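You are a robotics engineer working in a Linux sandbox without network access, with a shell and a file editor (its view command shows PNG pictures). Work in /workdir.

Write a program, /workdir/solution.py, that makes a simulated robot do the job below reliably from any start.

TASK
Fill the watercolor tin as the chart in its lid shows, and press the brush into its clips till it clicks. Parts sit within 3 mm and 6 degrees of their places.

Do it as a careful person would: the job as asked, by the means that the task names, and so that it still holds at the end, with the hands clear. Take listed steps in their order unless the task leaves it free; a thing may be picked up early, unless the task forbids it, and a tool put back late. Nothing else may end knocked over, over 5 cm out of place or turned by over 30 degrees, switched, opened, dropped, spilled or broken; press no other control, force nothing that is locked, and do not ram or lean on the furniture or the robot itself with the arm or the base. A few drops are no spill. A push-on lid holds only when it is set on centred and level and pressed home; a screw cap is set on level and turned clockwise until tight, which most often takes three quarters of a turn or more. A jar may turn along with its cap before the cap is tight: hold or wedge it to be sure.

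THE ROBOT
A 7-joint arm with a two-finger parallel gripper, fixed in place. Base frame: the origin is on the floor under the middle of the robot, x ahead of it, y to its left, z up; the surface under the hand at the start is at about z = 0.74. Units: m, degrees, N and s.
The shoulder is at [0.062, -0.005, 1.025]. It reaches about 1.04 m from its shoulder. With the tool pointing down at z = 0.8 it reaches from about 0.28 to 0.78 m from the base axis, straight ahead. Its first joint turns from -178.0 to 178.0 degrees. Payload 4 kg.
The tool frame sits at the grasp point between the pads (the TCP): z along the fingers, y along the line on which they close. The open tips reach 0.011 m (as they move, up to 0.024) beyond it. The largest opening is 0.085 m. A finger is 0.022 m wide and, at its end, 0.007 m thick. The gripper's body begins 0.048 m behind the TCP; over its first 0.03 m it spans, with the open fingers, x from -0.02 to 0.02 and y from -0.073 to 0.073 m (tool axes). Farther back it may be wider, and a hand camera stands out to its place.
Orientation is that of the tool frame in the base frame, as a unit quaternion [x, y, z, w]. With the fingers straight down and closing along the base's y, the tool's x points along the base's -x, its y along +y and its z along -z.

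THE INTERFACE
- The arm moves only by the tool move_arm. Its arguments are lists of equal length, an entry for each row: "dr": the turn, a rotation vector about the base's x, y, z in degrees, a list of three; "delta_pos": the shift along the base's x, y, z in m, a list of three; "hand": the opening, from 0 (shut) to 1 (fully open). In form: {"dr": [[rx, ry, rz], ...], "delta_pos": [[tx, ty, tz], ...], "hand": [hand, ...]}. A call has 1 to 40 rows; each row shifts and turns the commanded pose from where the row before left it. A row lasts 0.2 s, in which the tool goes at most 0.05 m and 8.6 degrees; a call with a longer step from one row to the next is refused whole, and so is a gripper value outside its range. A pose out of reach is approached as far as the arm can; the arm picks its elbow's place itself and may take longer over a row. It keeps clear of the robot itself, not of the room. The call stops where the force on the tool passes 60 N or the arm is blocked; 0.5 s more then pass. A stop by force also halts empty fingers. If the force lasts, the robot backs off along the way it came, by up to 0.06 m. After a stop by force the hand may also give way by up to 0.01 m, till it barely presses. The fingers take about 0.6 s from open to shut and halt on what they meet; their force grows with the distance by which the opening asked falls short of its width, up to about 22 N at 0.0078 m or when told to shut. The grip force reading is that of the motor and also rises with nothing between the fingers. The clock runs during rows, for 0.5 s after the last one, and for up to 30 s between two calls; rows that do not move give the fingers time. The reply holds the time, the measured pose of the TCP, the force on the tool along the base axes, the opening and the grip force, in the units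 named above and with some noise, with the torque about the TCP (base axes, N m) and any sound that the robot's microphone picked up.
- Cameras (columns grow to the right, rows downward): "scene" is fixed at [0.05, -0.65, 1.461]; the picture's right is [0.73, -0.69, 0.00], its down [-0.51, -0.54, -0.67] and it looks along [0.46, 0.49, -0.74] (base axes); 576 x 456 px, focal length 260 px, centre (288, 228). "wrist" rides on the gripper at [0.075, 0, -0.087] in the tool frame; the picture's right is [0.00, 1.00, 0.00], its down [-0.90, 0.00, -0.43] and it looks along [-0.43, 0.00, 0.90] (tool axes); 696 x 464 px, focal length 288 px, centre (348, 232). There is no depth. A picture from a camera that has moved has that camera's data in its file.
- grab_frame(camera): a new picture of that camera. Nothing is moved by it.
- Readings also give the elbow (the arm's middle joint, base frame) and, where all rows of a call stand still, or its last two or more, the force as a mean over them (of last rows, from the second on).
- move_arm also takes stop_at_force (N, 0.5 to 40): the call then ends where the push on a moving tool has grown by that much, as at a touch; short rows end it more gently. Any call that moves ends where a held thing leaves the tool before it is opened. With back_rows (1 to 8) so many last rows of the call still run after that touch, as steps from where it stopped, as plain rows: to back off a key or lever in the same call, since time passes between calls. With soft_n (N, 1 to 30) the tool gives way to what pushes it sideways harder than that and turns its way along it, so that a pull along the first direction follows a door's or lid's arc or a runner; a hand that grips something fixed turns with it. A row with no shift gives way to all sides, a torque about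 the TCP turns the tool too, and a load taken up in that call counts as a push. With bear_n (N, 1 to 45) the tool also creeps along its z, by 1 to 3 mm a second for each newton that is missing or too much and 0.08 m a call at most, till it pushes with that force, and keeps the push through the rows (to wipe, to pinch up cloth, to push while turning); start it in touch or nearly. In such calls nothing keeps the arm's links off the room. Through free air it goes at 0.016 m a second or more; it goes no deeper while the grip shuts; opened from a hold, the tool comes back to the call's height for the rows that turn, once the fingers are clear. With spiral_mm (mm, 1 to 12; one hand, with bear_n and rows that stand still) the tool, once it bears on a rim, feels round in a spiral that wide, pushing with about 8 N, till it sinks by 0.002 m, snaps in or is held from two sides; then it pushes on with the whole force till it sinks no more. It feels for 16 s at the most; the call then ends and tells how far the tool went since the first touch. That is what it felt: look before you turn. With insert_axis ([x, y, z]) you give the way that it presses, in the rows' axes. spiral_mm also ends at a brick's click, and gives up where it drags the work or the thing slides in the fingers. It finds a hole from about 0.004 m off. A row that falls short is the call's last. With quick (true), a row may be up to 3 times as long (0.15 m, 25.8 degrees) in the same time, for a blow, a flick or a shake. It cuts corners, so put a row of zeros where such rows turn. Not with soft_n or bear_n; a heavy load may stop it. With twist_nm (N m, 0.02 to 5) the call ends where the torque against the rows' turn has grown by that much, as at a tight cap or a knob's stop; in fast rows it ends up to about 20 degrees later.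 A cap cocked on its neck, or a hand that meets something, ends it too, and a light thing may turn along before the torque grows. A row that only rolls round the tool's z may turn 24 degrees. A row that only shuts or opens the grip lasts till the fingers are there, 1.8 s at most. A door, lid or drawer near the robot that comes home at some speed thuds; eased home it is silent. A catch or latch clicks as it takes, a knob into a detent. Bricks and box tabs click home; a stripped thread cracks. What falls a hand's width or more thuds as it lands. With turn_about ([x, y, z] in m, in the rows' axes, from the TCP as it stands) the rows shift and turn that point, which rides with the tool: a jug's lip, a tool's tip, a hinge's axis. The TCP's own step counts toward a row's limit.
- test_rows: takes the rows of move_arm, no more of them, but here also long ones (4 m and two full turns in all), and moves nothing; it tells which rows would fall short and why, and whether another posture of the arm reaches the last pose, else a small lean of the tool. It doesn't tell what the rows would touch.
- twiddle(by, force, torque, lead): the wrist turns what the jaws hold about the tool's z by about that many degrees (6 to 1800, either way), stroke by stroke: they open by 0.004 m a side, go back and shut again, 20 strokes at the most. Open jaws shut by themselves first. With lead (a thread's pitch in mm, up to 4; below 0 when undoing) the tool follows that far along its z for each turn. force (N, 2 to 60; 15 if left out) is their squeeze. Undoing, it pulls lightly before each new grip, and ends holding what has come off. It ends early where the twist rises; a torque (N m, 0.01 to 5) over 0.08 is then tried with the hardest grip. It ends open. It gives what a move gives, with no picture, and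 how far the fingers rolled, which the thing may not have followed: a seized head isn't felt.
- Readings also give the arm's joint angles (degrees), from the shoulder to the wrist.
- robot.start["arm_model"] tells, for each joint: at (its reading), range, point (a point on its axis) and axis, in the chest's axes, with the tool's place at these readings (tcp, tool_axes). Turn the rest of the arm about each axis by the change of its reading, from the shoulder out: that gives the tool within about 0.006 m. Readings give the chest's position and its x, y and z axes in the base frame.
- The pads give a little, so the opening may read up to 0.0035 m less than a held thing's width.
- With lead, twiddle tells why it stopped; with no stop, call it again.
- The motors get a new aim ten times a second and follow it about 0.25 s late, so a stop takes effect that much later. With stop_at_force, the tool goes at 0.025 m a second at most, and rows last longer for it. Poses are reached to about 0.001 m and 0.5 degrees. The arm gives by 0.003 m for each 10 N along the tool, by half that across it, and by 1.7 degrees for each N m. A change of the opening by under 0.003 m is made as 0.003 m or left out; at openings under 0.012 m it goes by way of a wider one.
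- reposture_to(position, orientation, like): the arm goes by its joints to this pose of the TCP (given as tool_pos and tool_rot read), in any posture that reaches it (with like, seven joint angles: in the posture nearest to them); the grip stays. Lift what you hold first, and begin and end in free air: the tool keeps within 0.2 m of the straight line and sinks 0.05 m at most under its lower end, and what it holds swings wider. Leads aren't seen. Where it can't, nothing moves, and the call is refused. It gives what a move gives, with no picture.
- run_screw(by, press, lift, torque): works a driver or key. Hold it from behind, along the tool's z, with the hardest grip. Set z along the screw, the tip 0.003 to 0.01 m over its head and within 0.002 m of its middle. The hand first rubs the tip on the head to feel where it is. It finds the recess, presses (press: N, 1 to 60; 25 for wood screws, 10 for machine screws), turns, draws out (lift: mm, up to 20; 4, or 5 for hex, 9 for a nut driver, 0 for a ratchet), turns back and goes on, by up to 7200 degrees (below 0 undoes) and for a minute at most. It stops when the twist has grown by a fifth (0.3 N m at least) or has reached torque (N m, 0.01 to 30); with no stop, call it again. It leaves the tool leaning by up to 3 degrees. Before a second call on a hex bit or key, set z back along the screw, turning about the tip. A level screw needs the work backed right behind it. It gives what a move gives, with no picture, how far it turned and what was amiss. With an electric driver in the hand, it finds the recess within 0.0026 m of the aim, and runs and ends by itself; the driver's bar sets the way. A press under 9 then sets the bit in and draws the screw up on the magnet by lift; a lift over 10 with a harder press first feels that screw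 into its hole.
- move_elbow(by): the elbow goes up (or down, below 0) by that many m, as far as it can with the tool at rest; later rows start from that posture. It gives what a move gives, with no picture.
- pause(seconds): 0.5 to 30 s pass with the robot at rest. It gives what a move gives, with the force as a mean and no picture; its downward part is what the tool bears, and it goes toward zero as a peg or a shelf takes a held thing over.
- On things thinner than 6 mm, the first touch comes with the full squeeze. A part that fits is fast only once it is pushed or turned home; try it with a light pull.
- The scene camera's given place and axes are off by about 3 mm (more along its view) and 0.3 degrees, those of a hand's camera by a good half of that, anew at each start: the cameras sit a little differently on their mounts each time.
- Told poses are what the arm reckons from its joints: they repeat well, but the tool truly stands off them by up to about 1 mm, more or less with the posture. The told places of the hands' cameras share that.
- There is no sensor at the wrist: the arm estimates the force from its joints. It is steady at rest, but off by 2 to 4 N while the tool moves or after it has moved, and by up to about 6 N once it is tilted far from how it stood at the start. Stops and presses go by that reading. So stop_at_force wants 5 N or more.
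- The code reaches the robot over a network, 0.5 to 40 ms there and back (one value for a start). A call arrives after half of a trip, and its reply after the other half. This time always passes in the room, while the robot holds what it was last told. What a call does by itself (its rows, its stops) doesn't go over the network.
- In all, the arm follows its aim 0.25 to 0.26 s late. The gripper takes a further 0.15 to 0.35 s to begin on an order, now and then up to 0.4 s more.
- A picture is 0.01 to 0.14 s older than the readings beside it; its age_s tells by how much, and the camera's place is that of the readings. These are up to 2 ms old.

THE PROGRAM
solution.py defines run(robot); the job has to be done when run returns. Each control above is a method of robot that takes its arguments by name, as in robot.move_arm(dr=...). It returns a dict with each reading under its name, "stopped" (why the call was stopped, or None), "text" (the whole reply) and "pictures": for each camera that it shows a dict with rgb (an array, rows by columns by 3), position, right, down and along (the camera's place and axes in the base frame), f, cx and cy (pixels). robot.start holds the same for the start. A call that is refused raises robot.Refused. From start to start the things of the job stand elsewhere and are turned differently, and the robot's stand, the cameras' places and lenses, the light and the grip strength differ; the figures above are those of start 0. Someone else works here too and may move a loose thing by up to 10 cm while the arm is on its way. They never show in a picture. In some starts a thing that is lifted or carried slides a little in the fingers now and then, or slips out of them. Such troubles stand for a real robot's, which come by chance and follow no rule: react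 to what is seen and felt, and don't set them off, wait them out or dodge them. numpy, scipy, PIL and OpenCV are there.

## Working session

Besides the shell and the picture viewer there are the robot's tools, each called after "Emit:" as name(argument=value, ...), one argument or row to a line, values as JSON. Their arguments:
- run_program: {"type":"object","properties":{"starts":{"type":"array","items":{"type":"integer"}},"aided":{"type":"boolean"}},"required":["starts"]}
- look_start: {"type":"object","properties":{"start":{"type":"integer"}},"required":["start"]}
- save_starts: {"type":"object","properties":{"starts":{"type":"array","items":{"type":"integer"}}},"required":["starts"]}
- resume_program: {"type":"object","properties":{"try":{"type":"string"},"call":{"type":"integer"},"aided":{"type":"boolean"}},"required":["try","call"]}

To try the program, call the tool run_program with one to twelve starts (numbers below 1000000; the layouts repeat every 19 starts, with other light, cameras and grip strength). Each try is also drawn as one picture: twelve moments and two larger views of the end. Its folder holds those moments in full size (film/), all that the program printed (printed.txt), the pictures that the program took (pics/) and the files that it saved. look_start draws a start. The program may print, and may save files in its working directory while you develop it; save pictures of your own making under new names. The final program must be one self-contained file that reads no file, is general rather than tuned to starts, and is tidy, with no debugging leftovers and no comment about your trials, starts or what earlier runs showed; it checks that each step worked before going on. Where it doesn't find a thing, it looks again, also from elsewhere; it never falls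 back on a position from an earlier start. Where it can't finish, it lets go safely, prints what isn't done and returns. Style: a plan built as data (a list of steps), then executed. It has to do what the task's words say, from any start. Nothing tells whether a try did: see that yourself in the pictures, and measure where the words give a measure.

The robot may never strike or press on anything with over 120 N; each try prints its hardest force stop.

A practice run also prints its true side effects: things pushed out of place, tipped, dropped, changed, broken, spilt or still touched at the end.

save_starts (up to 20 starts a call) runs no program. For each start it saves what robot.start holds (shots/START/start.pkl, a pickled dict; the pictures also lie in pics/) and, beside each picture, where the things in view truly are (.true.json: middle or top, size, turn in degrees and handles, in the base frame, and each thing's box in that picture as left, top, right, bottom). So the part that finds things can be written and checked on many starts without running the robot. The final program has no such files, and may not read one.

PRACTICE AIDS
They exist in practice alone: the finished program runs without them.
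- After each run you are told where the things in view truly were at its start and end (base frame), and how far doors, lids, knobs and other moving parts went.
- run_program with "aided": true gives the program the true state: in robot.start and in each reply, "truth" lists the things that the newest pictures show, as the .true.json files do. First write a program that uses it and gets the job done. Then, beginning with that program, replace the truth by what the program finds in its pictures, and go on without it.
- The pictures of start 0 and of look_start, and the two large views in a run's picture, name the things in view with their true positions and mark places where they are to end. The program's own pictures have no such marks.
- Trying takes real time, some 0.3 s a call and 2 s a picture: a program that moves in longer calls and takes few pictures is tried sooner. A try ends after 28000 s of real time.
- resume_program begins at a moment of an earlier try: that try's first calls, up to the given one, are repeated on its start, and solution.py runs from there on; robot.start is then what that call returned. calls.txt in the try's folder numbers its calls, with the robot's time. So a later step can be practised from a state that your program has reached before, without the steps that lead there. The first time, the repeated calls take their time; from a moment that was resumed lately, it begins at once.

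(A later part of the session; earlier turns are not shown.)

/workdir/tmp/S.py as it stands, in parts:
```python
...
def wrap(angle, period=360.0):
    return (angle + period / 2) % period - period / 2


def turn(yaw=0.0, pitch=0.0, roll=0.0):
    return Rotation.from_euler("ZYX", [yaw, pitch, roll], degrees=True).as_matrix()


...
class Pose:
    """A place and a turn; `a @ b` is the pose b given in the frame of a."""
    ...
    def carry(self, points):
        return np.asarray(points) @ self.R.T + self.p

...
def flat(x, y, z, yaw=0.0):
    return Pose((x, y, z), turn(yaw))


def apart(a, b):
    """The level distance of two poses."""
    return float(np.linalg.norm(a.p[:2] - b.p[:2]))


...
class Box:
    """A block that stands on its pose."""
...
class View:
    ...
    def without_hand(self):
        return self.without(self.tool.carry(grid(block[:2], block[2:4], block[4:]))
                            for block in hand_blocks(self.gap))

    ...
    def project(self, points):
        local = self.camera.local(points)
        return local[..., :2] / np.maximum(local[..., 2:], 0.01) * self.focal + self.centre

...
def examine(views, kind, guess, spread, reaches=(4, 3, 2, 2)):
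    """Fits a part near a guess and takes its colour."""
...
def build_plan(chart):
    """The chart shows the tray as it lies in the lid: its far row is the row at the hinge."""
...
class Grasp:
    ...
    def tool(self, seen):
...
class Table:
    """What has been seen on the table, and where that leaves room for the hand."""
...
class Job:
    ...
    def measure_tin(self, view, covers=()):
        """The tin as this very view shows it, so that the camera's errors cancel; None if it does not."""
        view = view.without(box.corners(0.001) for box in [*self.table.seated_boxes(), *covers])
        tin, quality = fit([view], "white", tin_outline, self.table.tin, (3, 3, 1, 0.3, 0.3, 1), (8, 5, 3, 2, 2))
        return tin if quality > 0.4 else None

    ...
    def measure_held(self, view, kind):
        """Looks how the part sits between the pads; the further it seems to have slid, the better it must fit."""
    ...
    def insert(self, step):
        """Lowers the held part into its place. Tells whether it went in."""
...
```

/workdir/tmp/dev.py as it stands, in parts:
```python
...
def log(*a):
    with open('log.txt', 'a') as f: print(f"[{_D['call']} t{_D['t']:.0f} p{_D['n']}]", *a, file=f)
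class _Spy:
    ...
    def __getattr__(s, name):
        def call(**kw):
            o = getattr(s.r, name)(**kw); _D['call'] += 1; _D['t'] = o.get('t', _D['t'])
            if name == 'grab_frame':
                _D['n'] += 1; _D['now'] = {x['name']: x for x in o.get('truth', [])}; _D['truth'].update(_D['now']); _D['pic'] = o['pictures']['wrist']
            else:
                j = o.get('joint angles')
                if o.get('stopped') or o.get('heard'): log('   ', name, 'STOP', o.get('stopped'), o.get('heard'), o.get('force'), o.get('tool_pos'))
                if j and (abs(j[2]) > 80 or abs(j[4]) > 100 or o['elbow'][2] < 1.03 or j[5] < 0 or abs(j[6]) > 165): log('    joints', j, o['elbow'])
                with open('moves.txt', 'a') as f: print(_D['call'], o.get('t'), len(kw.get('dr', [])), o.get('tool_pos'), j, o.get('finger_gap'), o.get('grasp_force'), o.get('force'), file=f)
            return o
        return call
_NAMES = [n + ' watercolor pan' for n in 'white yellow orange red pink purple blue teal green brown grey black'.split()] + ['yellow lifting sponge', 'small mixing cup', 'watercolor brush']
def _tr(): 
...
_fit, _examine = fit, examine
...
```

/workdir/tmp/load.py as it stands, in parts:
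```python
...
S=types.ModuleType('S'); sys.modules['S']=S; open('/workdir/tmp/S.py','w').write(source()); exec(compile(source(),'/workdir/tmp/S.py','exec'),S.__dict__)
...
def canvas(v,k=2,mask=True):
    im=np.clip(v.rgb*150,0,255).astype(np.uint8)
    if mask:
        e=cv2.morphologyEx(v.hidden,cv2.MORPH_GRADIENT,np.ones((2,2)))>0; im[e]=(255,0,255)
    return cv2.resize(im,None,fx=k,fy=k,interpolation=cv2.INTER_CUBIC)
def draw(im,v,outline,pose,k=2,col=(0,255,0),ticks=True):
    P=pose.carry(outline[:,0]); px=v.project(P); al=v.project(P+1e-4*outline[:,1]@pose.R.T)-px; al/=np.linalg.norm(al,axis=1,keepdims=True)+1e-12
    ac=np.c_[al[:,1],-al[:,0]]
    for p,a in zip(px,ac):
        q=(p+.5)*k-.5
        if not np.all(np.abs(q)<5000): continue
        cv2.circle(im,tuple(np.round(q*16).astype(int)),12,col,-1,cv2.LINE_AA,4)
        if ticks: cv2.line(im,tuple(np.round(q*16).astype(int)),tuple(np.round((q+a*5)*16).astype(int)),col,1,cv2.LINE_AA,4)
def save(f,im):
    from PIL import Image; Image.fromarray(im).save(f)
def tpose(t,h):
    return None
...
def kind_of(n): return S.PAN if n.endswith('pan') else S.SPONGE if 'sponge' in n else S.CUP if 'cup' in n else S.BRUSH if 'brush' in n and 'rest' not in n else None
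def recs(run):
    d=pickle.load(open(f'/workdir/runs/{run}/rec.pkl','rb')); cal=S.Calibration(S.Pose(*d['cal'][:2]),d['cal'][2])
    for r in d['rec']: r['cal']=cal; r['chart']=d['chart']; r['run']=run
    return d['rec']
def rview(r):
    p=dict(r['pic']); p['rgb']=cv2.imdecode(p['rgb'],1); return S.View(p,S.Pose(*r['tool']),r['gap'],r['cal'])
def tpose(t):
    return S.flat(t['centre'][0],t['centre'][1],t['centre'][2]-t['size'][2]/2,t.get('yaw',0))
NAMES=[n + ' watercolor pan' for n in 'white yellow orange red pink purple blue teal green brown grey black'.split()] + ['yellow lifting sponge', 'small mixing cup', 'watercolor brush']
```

View /workdir/tmp/o.png

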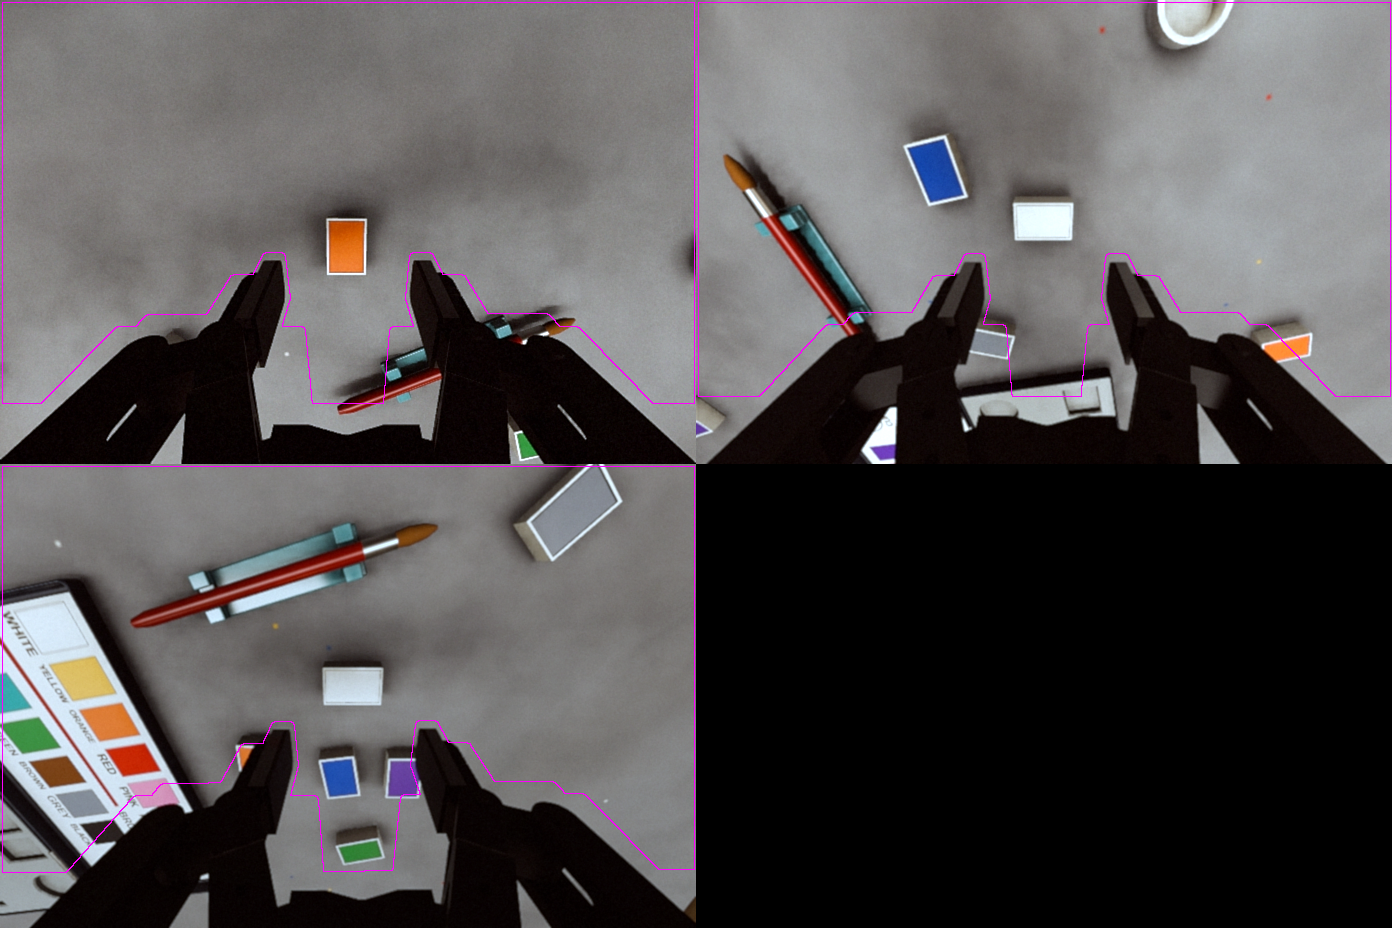

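```bash
cd /workdir && sed -i "s/log('   ', name, 'STOP', o.get('stopped'),/log('   ', 'STOP', str(o.get('stopped')).replace('the force on the tool changed by as much as was asked', 'F').replace('stopped in ', '').split(';')[0],/" tmp/dev.py; L() { sed -e "s/move_arm STOP stopped in \(row [0-9]*\): the force on the tool changed by as much as was asked; the commanded pose now lies on the row's line, as far along as the tool got None/F \1/" -e 's/watercolor //' $1; }; L runs/012_start23/log.txt | sed -n 2,45p | cut -c1-200; echo; L runs/012_start26/log.txt | sed -n 8,50p | grep -v joints| cut -c1-200
```

```text
[28 t33 p13] == white pan
[28 t33 p13]   grasp [260, 10, 0, 0, 0.003, 0.006] r 0.755 room 2.0 cpu 0.1
[30 t47 p14]   seen [811.5  92.8 748.3] 98.9 q 0.66 truth ([0.811, 0.093, 0.747], -81.0, 0) mis 0.02
[30 t47 p14]   grasp [260, 10, 0, 0, 0.003, 0.006] r 0.756 room 2.3 cpu 0.1
[35 t54 p14]   lower -0.3 drift [ 0.1 -0.3] F -0.5
[37 t60 p14]   ASIDE
[39 t62 p15]   SETBACK it is not between the fingers
[41 t65 p15] == white pan
[41 t65 p15]   SEARCH [0.72380095 0.02921099 0.77308965]
[43 t67 p16]   grasp [270, 16, 0, 0, 0, 0.006] r 0.771 room 4.2 cpu 0.0
[45 t69 p17]   seen [830.4  60.1 748.2] 88.9 q 0.68 truth ([0.83, 0.061, 0.747], -91.0, 0) mis 0.03
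[45 t69 p17]   grasp [270, 16, 0, 0, 0, 0.006] r 0.771 room 4.2 cpu 0.0
[48 t74 p17]   lower -1.1 drift [ 0.  -0.1] F -1.0
[50 t76 p17]   ASIDE
[52 t78 p18]   held change [-0.  -0.1  1.9] [-0.  -0.   0.8] gap 0.026 mid [725.8  28.8 781.9] truth ([0.725, 0.029, 0.779], -93.0, 0)
[54 t81 p18]   lower 2.9 drift [ 0.7 -0. ] F 1.4
[56 t84 p18]   grasp [0, 0, 0, 0, 0, 0.006] r 0.665 room 17.0 cpu 0.0
[58 t87 p19]   seen [725.7  28.4 748.3] 87.0 q 0.62 truth ([0.726, 0.029, 0.747], -93.0, 0) mis 0.02
[58 t87 p19]   grasp [0, 0, 0, 0, 0, 0.006] r 0.665 room 16.8 cpu 0.0
[62 t92 p19]   lower -1.3 drift [-0.2  0.4] F -0.5
[66 t99 p20]   held change [ 0.  -0.1 -0.5] [-0.4  1.3 -0. ] gap 0.0381 mid [647.3 365.7 779. ] truth ([0.647, 0.366, 0.778], -89.0, 1)
[73 t107 p20]     F row 8 [-1.2, -0.9, -0.2] [0.6446, 0.3652, 0.7815]
[73 t107 p20]   lower 6.2 drift [ 0.5 -0.1] F -0.2
[75 t108 p21]   held change [-0.2 -0.  -0.2] [-0.2  0.4 -0. ] gap 0.0381 mid [643.6 365.2 781.6] truth ([0.643, 0.366, 0.781], -89.0, 1)
[82 t116 p21]     F row 8 [-0.7, -0.2, -1.0] [0.6439, 0.3657, 0.7814]
[82 t116 p21]   lower 5.8 drift [-0.1  0.2] F -1.0
[84 t117 p22]   held change [-0.1  0.  -0.1] [-0.1  0.2 -0. ] gap 0.0381 mid [643.3 365.2 782.1] truth ([0.643, 0.366, 0.782], -89.0, 2)
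[91 t125 p22]     F row 8 [-2.8, -0.2, -0.4] [0.6445, 0.3652, 0.7814]
[91 t125 p22]   lower 6.1 drift [0.4 0.2] F -0.4
[93 t126 p23]   held change [-0.2 -0.  -0.3] [-0.1  0.2  0. ] gap 0.0381 mid [643.8 365.  782.4] truth ([0.644, 0.366, 0.782], -89.0, 2)
[95 t130 p23]     F row 8 [-1.1, -1.0, 0.6] [0.6443, 0.363, 0.7818]
[95 t130 p23]   lower 6.2 drift [0.2 0.2] F 0.6
[97 t130 p24]   held change [-0.2 -0.  -0.2] [0.  0.2 0. ] gap 0.0381 mid [643.4 362.8 781.2] truth ([0.643, 0.364, 0.781], -88.0, 3)
[99 t134 p24]     F row 8 [-1.1, 0.6, -0.2] [0.6429, 0.3657, 0.7814]
[99 t134 p24]   lower 5.2 drift [ 0.1 -0. ] F -0.2
[101 t135 p25]   held change [-0.1  0.  -0.1] [ 0.1  0.2 -0. ] gap 0.0381 mid [642.6 364.6 782.6] truth ([0.643, 0.366, 0.783], -89.0, 2)
[108 t143 p25]     F row 8 [-0.9, -0.8, -0.1] [0.6451, 0.3657, 0.7817]
[108 t143 p25]   lower 5.6 drift [0.  0.2] F -0.1
[109 t144 p25]   ASIDE
[111 t147 p26]   held change [0.  0.1 0. ] [ 0.2 -0.2 -0. ] gap 0.0381 mid [466.2 322.5 780.5] truth ([0.466, 0.323, 0.78], -82.0, 3)
[113 t149 p26]   lower 1.2 drift [0.3 0.3] F 2.3
[115 t152 p26]   grasp [0, 0, 0, 0, 0, 0.006] r 0.52 room 21.6 cpu 0.0
[117 t153 p27]   seen [466.3 323.2 748.3] 98.1 q 0.75 truth ([0.466, 0.324, 0.747], -82.0, 0) mis 0.01
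[117 t153 p27]   grasp [0, 0, 0, 0, 0, 0.006] r 0.521 room 22.0 cpu 0.0

[38 t57 p15]   held change [ 0.5 -0.   0.9] [-0.1  0.6  0.1] gap 0.038 mid [ 687.2 -241.9  781.6] truth ([0.688, -0.241, 0.779], -2.0, 0)
[40 t60 p15]     F row 6 [-2.1, 0.1, 1.9] [0.6773, -0.2419, 0.7697]
[40 t60 p15]   lower 2.8 drift [ 0.2 -0.5] F 1.9
[42 t63 p15]   grasp [0, 0, 0, 0, 0, 0.006] r 0.668 room 40.4 cpu 0.0
[44 t64 p16]   SEARCH [ 0.68712778 -0.24183558  0.7475    ]
[46 t67 p17]   grasp [0, 0, 0, 0, 0, 0.006] r 0.668 room 40.4 cpu 0.0
[48 t69 p18]   SEARCH [ 0.6868372  -0.24117854  0.74786533]
[50 t71 p19]   grasp [0, 0, 0, 0, 0, 0.006] r 0.668 room 40.5 cpu 0.0
[52 t73 p20]   seen [ 688.2 -241.8  748.3] 176.9 q 0.42 truth ([0.688, -0.241, 0.747], -2.0, 0) mis 0.09
[52 t73 p20]   grasp [180, 0, 0, 0, 0, 0.006] r 0.669 room 39.0 cpu 0.0
[56 t79 p20]   lower -0.9 drift [-0.7  0.5] F 0.6
[60 t85 p21]   held change [-0.3  0.4  1.5] [ 0.2 -2.6 -0.2] gap 0.038 mid [709.6  88.6 781.9] truth ([0.707, 0.09, 0.778], 8.0, 0)
[67 t93 p21]     F row 8 [2.1, 1.2, 1.4] [0.709, 0.0889, 0.7768]
[67 t93 p21]   lower 4.8 drift [ 1.6 -0.1] F 1.4
[69 t94 p22]   held change [-0.4  0.3  0.5] [ 0.1 -0.1 -0.2] gap 0.038 mid [708.7  89.1 780.6] truth ([0.706, 0.09, 0.776], 8.0, 3)
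[73 t99 p22]     F row 8 [2.5, -0.9, -0.1] [0.7068, 0.0888, 0.7795]
[73 t99 p22]   lower 8.2 drift [ 1.8 -0.4] F -0.1
[75 t100 p23]   held change [-0.8  0.2  1.3] [-0.   0.2 -0.1] gap 0.038 mid [706.9  89.1 781.6] truth ([0.703, 0.091, 0.776], 7.0, 2)
[80 t106 p23]     F row 8 [0.1, 0.1, 0.9] [0.7032, 0.0891, 0.7827]
[80 t106 p23]   lower 13.0 drift [0.4 0.1] F 0.9
[82 t107 p24]   held change [ 0.5  0.  -4.4] [-0.3  4.4  0.1] gap 0.038 mid [704.8  88.3 775. ] truth ([0.702, 0.09, 0.774], 8.0, 3)
[87 t113 p24]   lower 2.0 drift [ 0.9 -0.5] F 3.8
[92 t117 p26]   in_place 2 pan True [ 1.3 -0.5  2. ] [ 0.1 -4.8  1.5] q 0.47 mis 0.08 truth ([0.707, 0.09, 0.753], 8.0, 0) white 
[92 t117 p26] == yellow pan
[92 t117 p26]   grasp [270, 26, 0, 0, 0, 0.006] r 0.776 room 10.0 cpu 0.0
[94 t119 p27]   seen [817.4 172.7 747.8] 106.2 q 1.0 truth ([0.817, 0.174, 0.747], 106.0, 0) mis 0.41
[94 t119 p27]   grasp [270, 26, 0, 0, 0, 0.006] r 0.776 room 9.8 cpu 0.0
[98 t124 p27]   lower -0.3 drift [0.5 0. ] F 1.4
[100 t126 p27]   ASIDE
[102 t130 p28]   held change [0.1 0.  0.6] [0.1 0.1 0.5] gap 0.026 mid [519.3 258.9 781.9] truth ([0.519, 0.26, 0.781], 123.0, 0)
[104 t133 p28]     F row 6 [-0.2, -0.7, 1.4] [0.5132, 0.2539, 0.7699]
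[104 t133 p28]   lower 2.0 drift [ 0.6 -0.4] F 1.4
[106 t136 p28]   grasp [180, 0, 0, 0, 0, 0.006] r 0.528 room 20.7 cpu 0.0
[108 t139 p29]   seen [520.6 257.6 748.2] 123.0 q 0.99 truth ([0.52, 0.259, 0.747], 123.0, 0) mis 0.2
[108 t139 p29]   grasp [180, 0, 0, 0, 0, 0.006] r 0.528 room 20.0 cpu 0.0
[111 t144 p29]   lower 0.3 drift [-0.4  0. ] F 1.2
[115 t149 p30]   held change [ 0.3 -0.1 -0.5] [-0.  -0.7  0. ] gap 0.038 mid [674.   84.3 780. ] truth ([0.674, 0.085, 0.78], -172.0, 0)
[121 t156 p30]     F row 8 [0.8, 0.4, 0.4] [0.6732, 0.084, 0.78]
[121 t156 p30]   lower 5.3 drift [-0.3  0.2] F 0.4
```

```bash
cd /workdir && cat tmp/t16.py; for s in 21 23 26 28 30 31; do echo "--- $s" $(grep -E "lower|held change|ASIDE|==" runs/012_start$s/log.txt | awk '/==/{printf "\n%s:", $5} /ASIDE/{printf " A"} /held change/{h=1} /lower/{if(h) printf " %s", $5; h=0}' | tr '\n' '|' | cut -c1-900); done; python3 -c "
import sys; sys.path.insert(0,'tmp')
from load import *
r=recs('012_start23')[6]; print(r['tag'], r['truth']['watercolor tin'], r['truth']['white watercolor pan'])"
```

```text
from load import *
import sys,os
class J(S.Job):
    def __init__(s): pass
    def check_grip(s): pass
runs=[os.path.basename(r) for a in sys.argv[2:] for r in sorted(glob.glob('/workdir/runs/'+a)) if os.path.exists(r+'/rec.pkl')]
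E={}
for run in runs:
    try: R=recs(run)
    except TypeError: continue
    for r in R:
        if r['tag']!='held' or not r['truth'] or r['name'] not in r['truth']: continue
        k=kind_of(r['name']); t=r['truth'][r['name']]
        if sys.argv[1] not in ('all',k.name): continue
        v=rview(r); j=J(); a=S.Pose(*r['held']); j.held=a
        try: j.measure_held(v,k)
        except S.Setback as e: print(run,r['n'],e); continue
        mid=(0,0,k.size[2]/2); T=v.tool.local(t['centre'])
        e0=(a.carry(mid)-T)*1000; e1=(j.held.carry(mid)-T)*1000
        ch=S.Rotation.from_matrix(j.held.R@a.R.T).as_euler('ZYX',degrees=True)
        q=S.examine([v],k,v.tool@j.held,(.1,.1,.1,.1,.1,.1),(2,)).quality
        if np.abs(e0).max()<20 and not (k is not S.PAN and e0[2]>2): E.setdefault(k.name,[]).append(np.r_[e0,e1,ch[1],q])
        if k is not S.PAN or np.abs(e0).max()>1.8 or np.abs(e1).max()>1.8: print(run,r['n'],r['name'][:12],'before',np.round(e0,1),'after',np.round(e1,1),'rot',np.round(ch,1),'q',round(q,2),'tilt',t['tilt'],round((v.tool@j.held).tilt),'gap',r['gap'])
for k,e in E.items():
    e=np.array(e); print(k,len(e),'mean',e.mean(0).round(2),'std',e.std(0).round(2),'minq',e[:,-1].min())
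--- 21 |white: A 2.9 1.3|yellow: 1.8|orange: 1.3|red: A 1.4 1.0|pink: 1.3|purple: 1.5|blue: 1.0|teal: A 1.8 1.4|green: 1.1|brown: 0.9|grey: 1.4|black: 0.7|yellow: A -0.8 0.1|small: 0.2|watercolor: 0.3
--- 23 |white: A|white: A 2.9 6.2 5.8 6.1 6.2 5.2 5.6 A 1.2 5.6 5.9 6.3 5.8 5.6 6.0 A 1.8|white: 7.9 5.3 6.0 6.0 6.1 6.1 A 1.9 5.9 5.7 5.6 5.0 4.6 4.9 A 1.2 5.4 5.9 5.7 5.8 5.4 5.4 A 1.2|white: 6.4 6.2 5.7 5.9 5.4 5.3 A 1.2 6.2 6.1 6.0 6.6 6.2 6.4 A 2.2 5.8 6.1 6.2 5.8 5.7 5.9 A 1.9|white: 6.3 6.2 6.0 5.4 5.6 5.5 A 2.2 9.5 6.7 5.9 6.0 6.2 6.1 A 1.6 6.4 6.0 5.6 5.6 5.5 5.6 A 2.3|yellow: A 2.2|yellow:|yellow:|yellow:|yellow:|orange: 7.0 7.1 6.9 5.4 6.9 1.1|red:|red: 3.3|pink: 0.9|purple: 1.2|blue: 3.9|teal: A 2.3 2.3|green: 1.7|brown: 2.5|grey: 2.5|black: 1.4|yellow: A 0.2 0.7|small: 0.2|white: 1.0|yellow:|yellow:|yellow:|yellow:|yellow:|yellow:|yellow:|yellow:|yellow:|yellow:|watercolor: 0.4|yellow:|yellow:|yellow:|yellow:|yellow:
--- 26 |white: A 2.8 4.8 8.2 13.0 2.0|yellow: A 2.0 5.3 5.1 0.7|orange: 3.7|red: 4.2 4.3 0.3|pink: 0.7|purple: 0.3|blue: 0.7|teal: 3.6|green: 0.7|brown: -0.2|grey: A 1.5 -0.1|black: 0.4|yellow: -0.1|small: -0.2|watercolor: -0.0
--- 28 |white:|white:|white:|white:|white:|yellow: 1.5|orange: 0.7|red: 0.9|pink: 1.5|purple: A 2.6 0.7|blue: 1.6|teal:|teal:|teal:|teal:|teal:|green: A 2.0 1.7|brown: 1.9|grey: 1.0|black: 0.5|yellow:|yellow: A 0.1 0.1|small: 0.3|white:|white: 1.3|teal: A 1.9 1.1|watercolor: -0.0
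--- 30 |white: A|white: 0.3|yellow: 1.3|orange: 0.8|red:|red: 0.7|pink: A 2.0 0.9|purple: 0.9|blue:|blue: 0.6|teal: 0.8|green: 3.7|brown: A 0.9 0.9|grey: 0.7|black: 1.1|yellow:|yellow: 4.6 4.0 1.7|small: A 0.6 3.0|watercolor: 0.8
--- 31 |white: 4.9 5.4 5.4 1.4|yellow: 1.4|orange:|orange:|orange:|orange:|orange:|red: 1.0|pink: 0.8|purple: 1.2|blue: 1.6|teal: A 1.3 1.4|green: 1.3|brown: 4.1 4.4 5.6 0.4|grey: 1.1|black: A 1.7 0.4|yellow: -0.8|small: A 0.9 0.3|orange:|orange:|orange:|orange:|orange:|orange:|orange:|orange:|orange:|orange:|watercolor: 0.1|orange:|orange:|orange:|orange:|orange:
held {'name': 'watercolor tin', 'centre': [0.614, 0.246, 0.75], 'size': [0.286, 0.144, 0.021], 'yaw': -89.0, 'tilt': 0, 'foot_top_z': [0.74, 0.761]} {'name': 'white watercolor pan', 'centre': [0.647, 0.366, 0.778], 'size': [0.026, 0.038, 0.015], 'yaw': -89.0, 'tilt': 1, 'foot_top_z': [0.77, 0.786]}
```

```bash
cd /workdir && cat > tmp/t22.py <<'E'
from load import *
import sys,os
class J(S.Job):
    def __init__(s): pass
    def check_grip(s): pass
runs=[os.path.basename(r) for a in sys.argv[2:] for r in sorted(glob.glob('/workdir/runs/'+a)) if os.path.exists(r+'/rec.pkl')]
lim=float(sys.argv[1])
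Q=[0]; _fit=S.fit
def fit(*a,**k):
    r=_fit(*a,**k); Q[0]=r[1]; return r
S.fit=fit
for run in runs:
    R=recs(run); plan=S.build_plan(R[0]['chart']); E=[]; shown=0
    for r in R:
        if r['tag']!='held' or not r['truth'] or r['name'] not in r['truth'] or 'watercolor tin' not in r['truth']: continue
        k=kind_of(r['name']); t=r['truth'][r['name']]; tt=r['truth']['watercolor tin']; step=plan[NAMES.index(r['name'])]
        T=S.flat(*tt['centre'][:2],0.74,tt['yaw']); well=(T@step.place).p
        if np.linalg.norm(well[:2]-t['centre'][:2])>0.012: continue
        v=rview(r); j=J(); j.held=S.Pose(*r['held']); j.table=S.Table(S.Pose(*r['tin']),None,plan); j.table.seated=[plan[i] for i in r['seated']]
        j.measure_held(v,k); P=v.tool@j.held
        qh=S.examine([v],k,P,(.1,.1,.1,.1,.1,.1),(2,)).quality
        tin=j.measure_tin(v.without_hand(),[S.Box(P,k.size)])
        if tin is None: print(run,r['n'],'tin lost',Q); continue
        eh=(P.carry((0,0,k.size[2]/2))-t['centre'])@T.R*1000; et=((tin@step.place).p-well)@T.R*1000
        E.append(np.r_[eh,et,eh-et,Q[0]])
        if np.abs(eh-et)[:2].max()>lim and shown<7: shown+=1; print(run,r['n'],r['name'][:6],'held',eh.round(1),round(qh,2),'tin',et.round(1),round(Q[0],2),'rel',(eh-et).round(1),'dyaw',round(S.wrap(P.yaw-tin.yaw,180),1),'tilt',round(P.tilt,1),t['tilt'])
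    E=np.array(E); print(run,len(E),'MEDIAN',np.median(E,0).round(2),'std',E.std(0).round(2))
E
cd tmp; python3 t22.py 1.5 '012*'
```

```text
012_start21 15 MEDIAN [ 0.4  -0.01  0.79  0.09 -0.22  0.53  0.09  0.2   0.34  0.84] std [0.44 0.34 0.55 0.3  0.31 0.18 0.5  0.41 0.64 0.05]
012_start23 20 white  held [0.3 0.3 1. ] 0.76 tin [-1.  -8.6  1.7] 0.49 rel [ 1.3  8.9 -0.7] dyaw 0.6 tilt 1.0 1
012_start23 21 white  held [0.9 0.5 0.6] 0.82 tin [-1.1 -8.7  1.8] 0.48 rel [ 2.   9.3 -1.2] dyaw -0.1 tilt 0.6 1
012_start23 22 white  held [0.8 0.2 0.1] 0.89 tin [ 0.5 -8.8  1.4] 0.53 rel [ 0.4  9.  -1.3] dyaw -0.5 tilt 0.8 2
012_start23 23 white  held [ 1.  -0.3  0.4] 0.8 tin [ 0.3 -8.7  1.4] 0.57 rel [ 0.6  8.4 -1. ] dyaw -0.6 tilt 0.2 2
012_start23 24 white  held [1.2 0.4 0.2] 0.81 tin [-1.2 -8.7  1.9] 0.47 rel [ 2.4  9.1 -1.7] dyaw 0.5 tilt 0.4 3
012_start23 25 white  held [ 1.4 -0.4 -0.4] 0.82 tin [-0.9 -8.8  1.7] 0.45 rel [ 2.3  8.4 -2. ] dyaw 0.1 tilt 0.6 2
012_start23 28 white  held [ 1.2  0.2 -0.1] 0.78 tin [-1.2 -8.6  1.7] 0.46 rel [ 2.4  8.8 -1.8] dyaw 1.0 tilt 2.2 0
012_start23 85 MEDIAN [ 0.69  0.25  0.44 -0.98 -8.54  1.65  1.5   8.72 -1.1   0.48] std [0.49 0.3  0.51 0.77 3.1  0.8  0.99 3.14 0.96 0.14]
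012_start26 21 white  held [-2.4  1.7  3.9] 0.47 tin [ 0.  1. -0.] 0.77 rel [-2.4  0.7  4. ] dyaw 0.5 tilt 2.4 0
012_start26 22 white  held [-2.6  1.3  4.6] 0.49 tin [-0.1  1.2 -0.2] 0.76 rel [-2.5  0.1  4.8] dyaw 0.3 tilt 0.1 3
012_start26 23 white  held [-3.6  2.4  5.6] 0.46 tin [ 0.2  1.3 -0.5] 0.71 rel [-3.8  1.2  6.2] dyaw -0.1 tilt 0.6 2
012_start26 24 white  held [-2.5  2.   1. ] 0.41 tin [ 0.3  1.3 -0.3] 0.77 rel [-2.8  0.7  1.3] dyaw -0.0 tilt 4.4 3
012_start26 58 teal w held [ 0.6  1.  -0.1] 0.75 tin [-1.4  0.8  0.5] 0.69 rel [ 1.9  0.2 -0.6] dyaw 0.8 tilt 0.4 0
012_start26 22 MEDIAN [ 0.68  0.98 -0.53  0.08  1.11 -0.17  0.72  0.01 -0.38  0.77] std [1.45 0.45 2.06 0.39 0.2  0.26 1.5  0.39 2.14 0.08]
012_start28 119 brown  held [0.  0.9 0.4] 0.88 tin [ 0.5 -0.7 -0.3] 0.65 rel [-0.4  1.6  0.7] dyaw -0.5 tilt 0.7 0
012_start28 15 MEDIAN [ 0.12  0.18  0.74  0.45 -0.04  0.54 -0.34  0.22  0.4   0.72] std [0.44 0.27 0.87 0.36 0.54 0.3  0.47 0.61 0.97 0.05]
012_start30 83 small  held [-2.8  0.9 -1.2] 0.55 tin [0.4 0.4 0.9] 0.63 rel [-3.3  0.5 -2.1] dyaw -0.7 tilt 1.3 0
012_start30 17 MEDIAN [-1.12  0.17  0.43 -0.19  0.66  0.38 -0.92 -0.56  0.07  0.96] std [1.05 0.33 1.22 0.5  0.22 0.21 0.83 0.45 1.19 0.09]
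012_start31 79 pink w held [ 1.1 -0.3  0.8] 1.0 tin [-0.7 -0.3  0.7] 0.91 rel [1.8 0.  0.2] dyaw -0.3 tilt 1.5 0
012_start31 118 yellow held [ 0.7 -0.1 -1.1] 0.71 tin [-0.8  0.1  0.9] 0.94 rel [ 1.6 -0.2 -2. ] dyaw -0.1 tilt 2.3 0
012_start31 124 small  held [ 1.7 -0.1 -0.9] 0.71 tin [-0.7  0.1  0.7] 0.99 rel [ 2.4 -0.1 -1.6] dyaw -0.2 tilt 1.6 1
012_start31 20 MEDIAN [ 0.48 -0.22  0.82 -0.56 -0.37  0.55  0.96  0.08  0.33  0.87] std [0.46 0.22 0.77 0.28 0.24 0.18 0.57 0.27 0.85 0.07]
```

```bash
cd /workdir/tmp && cat > t23.py <<'E'
from load import *
import sys,os,re
class J(S.Job):
    def __init__(s): pass
    def check_grip(s): pass
runs=[os.path.basename(r) for a in sys.argv[1:] for r in sorted(glob.glob('/workdir/runs/'+a)) if os.path.exists(r+'/rec.pkl')]
ALL=[]
for run in runs:
    R=recs(run); plan=S.build_plan(R[0]['chart']); E=[]
    low={}
    for l in open(f'/workdir/runs/{run}/log.txt'):
        m=re.match(r'\[\d+ t\d+ p(\d+)\]\s+lower (\S+) drift \[\s*(\S+)\s+(\S+?)\s*\]',l)
        if m: low.setdefault(int(m[1]),(float(m[2]),float(m[3]),float(m[4])))
    last=None
    for r in R:
        if r['tag']!='held' or not r['truth'] or r['name'] not in r['truth'] or 'watercolor tin' not in r['truth']: continue
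        k=kind_of(r['name']); t=r['truth'][r['name']]; tt=r['truth']['watercolor tin']; step=plan[NAMES.index(r['name'])]
        if k is not S.PAN or r['name']==last: continue
        T=S.flat(*tt['centre'][:2],0.74,tt['yaw']); well=(T@step.place).p
        if np.linalg.norm(well[:2]-t['centre'][:2])>0.012: continue
        last=r['name']
        v=rview(r); j=J(); h0=j.held=S.Pose(*r['held']); j.table=S.Table(S.flat(*r['tin'][0],S.Pose(*r['tin']).yaw),None,plan); j.table.seated=[plan[i] for i in r['seated']]
        if S.apart(j.table.tin,T)>0.003: j.table.tin=T
        j.measure_held(v,k); P=v.tool@j.held
        tin=j.measure_tin(v.without_hand(),[S.Box(P,k.size)])
        F=S.turn(v.tool.yaw); mid=(0,0,k.size[2]/2)
        e0=((v.tool@h0).carry(mid)-t['centre'])@F*1000
        eh=(P.carry(mid)-t['centre'])@F*1000; et=((tin@step.place).p-well)@F*1000
        lo=low.get(r['n'],(0,0,0)); dr=np.array([lo[1],lo[2],0])@F
        foot=(P.p-P.carry(mid))@F*1000
        E.append(np.r_[e0,eh,et,eh-et,lo[0],dr[:2]])
        if lo[0]>3: print('  ',r['n'],r['name'][:6],'prior',e0.round(1),'held',eh.round(1),'tin',et.round(1),'rel',(eh-et).round(1),'dyaw',round(S.wrap(P.yaw-t['yaw'],180),1),'tilt',round(P.tilt,1),t['tilt'],'low',lo[0],dr[:2].round(1))
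    E=np.array(E); print(run,len(E),'MEDIAN prior,held,tin,rel,low,drift',np.median(E,0).round(1)); ALL.append(E)
E=np.concatenate(ALL); print(np.median(E,0).round(2),E.std(0).round(2))
E
python3 t23.py '012*' 010_start19 010_start2[1-4]
```

```text
012_start21 12 MEDIAN prior,held,tin,rel,low,drift [-0.  -0.   0.6 -0.2 -0.   0.9 -0.1  0.2  0.5 -0.1 -0.3  0.4  1.3 -0.2 -0. ]
   20 white  prior [-0.5 -0.2  1.5] held [-0.3 -0.3  1. ] tin [ 0.2 -0.7  0.5] rel [-0.5  0.4  0.5] dyaw 0.2 tilt 1.0 1 low 6.2 [-0.1 -0.5]
   159 orange prior [ 0.4 -0.5  0.7] held [-0.2 -0.4 -0. ] tin [-0.5 -0.3  0.5] rel [ 0.3 -0.1 -0.5] dyaw -0.4 tilt 1.8 1 low 7.0 [ 0.4 -0.1]
   170 red wa prior [ 0.2 -0.6  1.8] held [-1.1 -0.5  0.2] tin [-0.6 -0.2  0.5] rel [-0.5 -0.4 -0.3] dyaw 0.5 tilt 0.7 1 low 3.3 [-0.6 -1.6]
   182 blue w prior [0. 0. 1.] held [-0.3  0.   1. ] tin [-0.4 -0.6  0.4] rel [0.1 0.7 0.6] dyaw -0.5 tilt 1.2 0 low 3.9 [ 1.  -0.2]
012_start23 12 MEDIAN prior,held,tin,rel,low,drift [ 0.1 -0.3  1.3 -0.1 -0.3  0.9 -0.4 -0.1  0.5  0.3 -0.3  0.5  2.4 -0.1 -0.3]
   21 white  prior [ 1.8 -1.3  2.5] held [ 2.4 -1.8  3.9] tin [-0. -1. -0.] rel [ 2.4 -0.8  4. ] dyaw 0.5 tilt 2.4 0 low 4.8 [ 1.6 -0.3]
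   30 yellow prior [ 0.1 -0.8  0.5] held [-0.1 -0.7  0. ] tin [ 0.7 -1.2 -0.4] rel [-0.9  0.5  0.5] dyaw 0.0 tilt 0.7 0 low 5.3 [-0.3  0.2]
   36 orange prior [ 1.  -1.1  0.2] held [-0.3 -1.  -0.5] tin [-0.1 -1.2 -0.4] rel [-0.2  0.2 -0.1] dyaw 0.3 tilt 1.5 0 low 3.7 [-0.5 -0.3]
   40 red wa prior [-0.  -1.3 -0.1] held [-1.3 -1.3 -1. ] tin [-0.1 -1.2 -0.2] rel [-1.2 -0.1 -0.8] dyaw 0.7 tilt 1.3 0 low 4.2 [-0.3 -0.4]
   58 teal w prior [-0.1 -1.   0.7] held [-0.6 -1.  -0.1] tin [ 1.4 -0.8  0.5] rel [-1.9 -0.2 -0.6] dyaw -0.4 tilt 0.4 0 low 3.6 [-0.8 -0.3]
012_start26 12 MEDIAN prior,held,tin,rel,low,drift [ 0.  -1.   0.6 -0.7 -0.9 -0.6 -0.1 -1.  -0.1 -0.8 -0.  -0.4  0.7 -0.4 -0.1]
012_start28 12 MEDIAN prior,held,tin,rel,low,drift [-0.3 -0.2  0.6 -0.2 -0.2  0.8 -0.5 -0.1  0.5  0.3 -0.   0.6  1.2 -0.2  0. ]
   55 green  prior [-0.7  0.3  1. ] held [-1.5  0.3 -0.1] tin [-0.3  1.2  0.7] rel [-1.2 -0.9 -0.8] dyaw 0.4 tilt 1.3 0 low 3.7 [-0.6  0.4]
012_start30 12 MEDIAN prior,held,tin,rel,low,drift [-0.6  0.1  1.4 -1.1  0.2  0.4 -0.2  0.7  0.4 -0.9 -0.6 -0.   0.8 -0.6 -0.1]
   15 white  prior [0.5 0.3 0.9] held [0.1 0.2 1.2] tin [1.1 0.4 0.4] rel [-1.  -0.2  0.8] dyaw 0.4 tilt 1.8 0 low 4.9 [-0.7  0.2]
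   101 brown  prior [0.2 0.2 0.6] held [-0.5  0.2  0.6] tin [0.6 0.3 0.4] rel [-1.1 -0.1  0.3] dyaw -0.0 tilt 0.6 0 low 4.1 [-0.3  0.2]
012_start31 11 MEDIAN prior,held,tin,rel,low,drift [ 0.   0.3  1.1 -0.5  0.3  0.9  0.6  0.3  0.5 -1.  -0.1  0.5  1.3 -0.3  0.2]
   34 purple prior [0.6 0.1 1.3] held [0.4 0.1 1.4] tin [-0.2  0.8  0.8] rel [ 0.7 -0.7  0.6] dyaw 0.4 tilt 1.1 0 low 3.5 [-0.5  0. ]
010_start19 12 MEDIAN prior,held,tin,rel,low,drift [ 0.4  0.1  1.5  0.2  0.   1.2  0.2 -0.2  0.7 -0.   0.4  0.5  1.2 -0.3  0. ]
010_start21 12 MEDIAN prior,held,tin,rel,low,drift [ 0.1  0.   0.7  0.   0.   1.   0.1  0.2  0.5  0.1 -0.   0.5  1.2 -0.3 -0.2]
010_start22 12 MEDIAN prior,held,tin,rel,low,drift [ 0.2 -0.1  1.2 -0.  -0.1  0.8  0.4  0.6  0.3 -0.2 -0.8  0.5  1.  -0.2  0. ]
   49 green  prior [0.1 0.1 1.4] held [0.3 0.1 1.7] tin [ 0.3 -0.7  0.7] rel [-0.   0.8  1.1] dyaw 0.5 tilt 0.5 0 low 5.1 [ 1.2 -0.6]
010_start23 11 MEDIAN prior,held,tin,rel,low,drift [-0.3 -0.1  1.3 -0.4 -0.1  0.8  0.  -0.4  0.4 -0.4  0.3  0.4  1.  -0.3 -0. ]
   37 blue w prior [ 0.1 -0.6  1.2] held [ 0.4 -0.6  1. ] tin [0.1 0.4 0.2] rel [ 0.2 -1.   0.8] dyaw 0.1 tilt 0.2 0 low 6.2 [ 0.4 -0.1]
   42 teal w prior [ 0.1 -0.   1.6] held [-0.  -0.   1.5] tin [-0.3  0.5  0.1] rel [ 0.3 -0.5  1.4] dyaw 0.4 tilt 0.4 0 low 4.2 [ 0.1 -0.2]
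010_start24 12 MEDIAN prior,held,tin,rel,low,drift [ 0.   0.   1.2  0.1  0.   1.1  0.4  0.1  0.3 -0.4 -0.2  0.7  1.3 -0.1 -0.2]
[-0.01 -0.07  1.14 -0.2  -0.07  0.84 -0.01  0.18  0.45 -0.28 -0.12  0.44  1.2  -0.27 -0.03] [0.5  0.43 0.9  0.58 0.44 0.69 0.45 0.6  0.27 0.65 0.55 0.63 1.28 0.42 0.29]
```

```bash
cd /workdir && cat > tmp/t24.py <<'E'
import sys; sys.path.insert(0,'tmp')
from load import *
class J(S.Job):
    def __init__(s): pass
    def check_grip(s): pass
ims=[];K=4
for a in sys.argv[1:]:
    run,n=a.split(':'); R=[r for r in recs(run) if r['n']==int(n)][0]
    v=rview(R); k=kind_of(R['name']); t=R['truth'][R['name']]
    if R['tag']=='held':
        j=J(); j.held=S.Pose(*R['held']); j.measure_held(v,k); P=v.tool@j.held
    else: P=S.examine([v],k,tpose(t),(3,3,.7,.5,.5,8)).pose
    im=canvas(v,K,False); draw(im,v,k.outline(v,P),P,K,(255,0,0),False)
    c=(v.project(np.array(t['centre']))*K).astype(int); im=np.pad(im,((240,240),(240,240),(0,0))); ims.append(im[c[1]+40:c[1]+400,c[0]:c[0]+480])
while len(ims)%3: ims.append(ims[0]*0)
save('tmp/o.png',np.vstack([np.hstack(ims[k:k+3]) for k in range(0,len(ims),3)]))
E
python3 tmp/t24.py 012_start26:21 012_start26:15 012_start26:16 012_start28:14 012_start31:15 012_start30:83
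```

```text
(no output)
```

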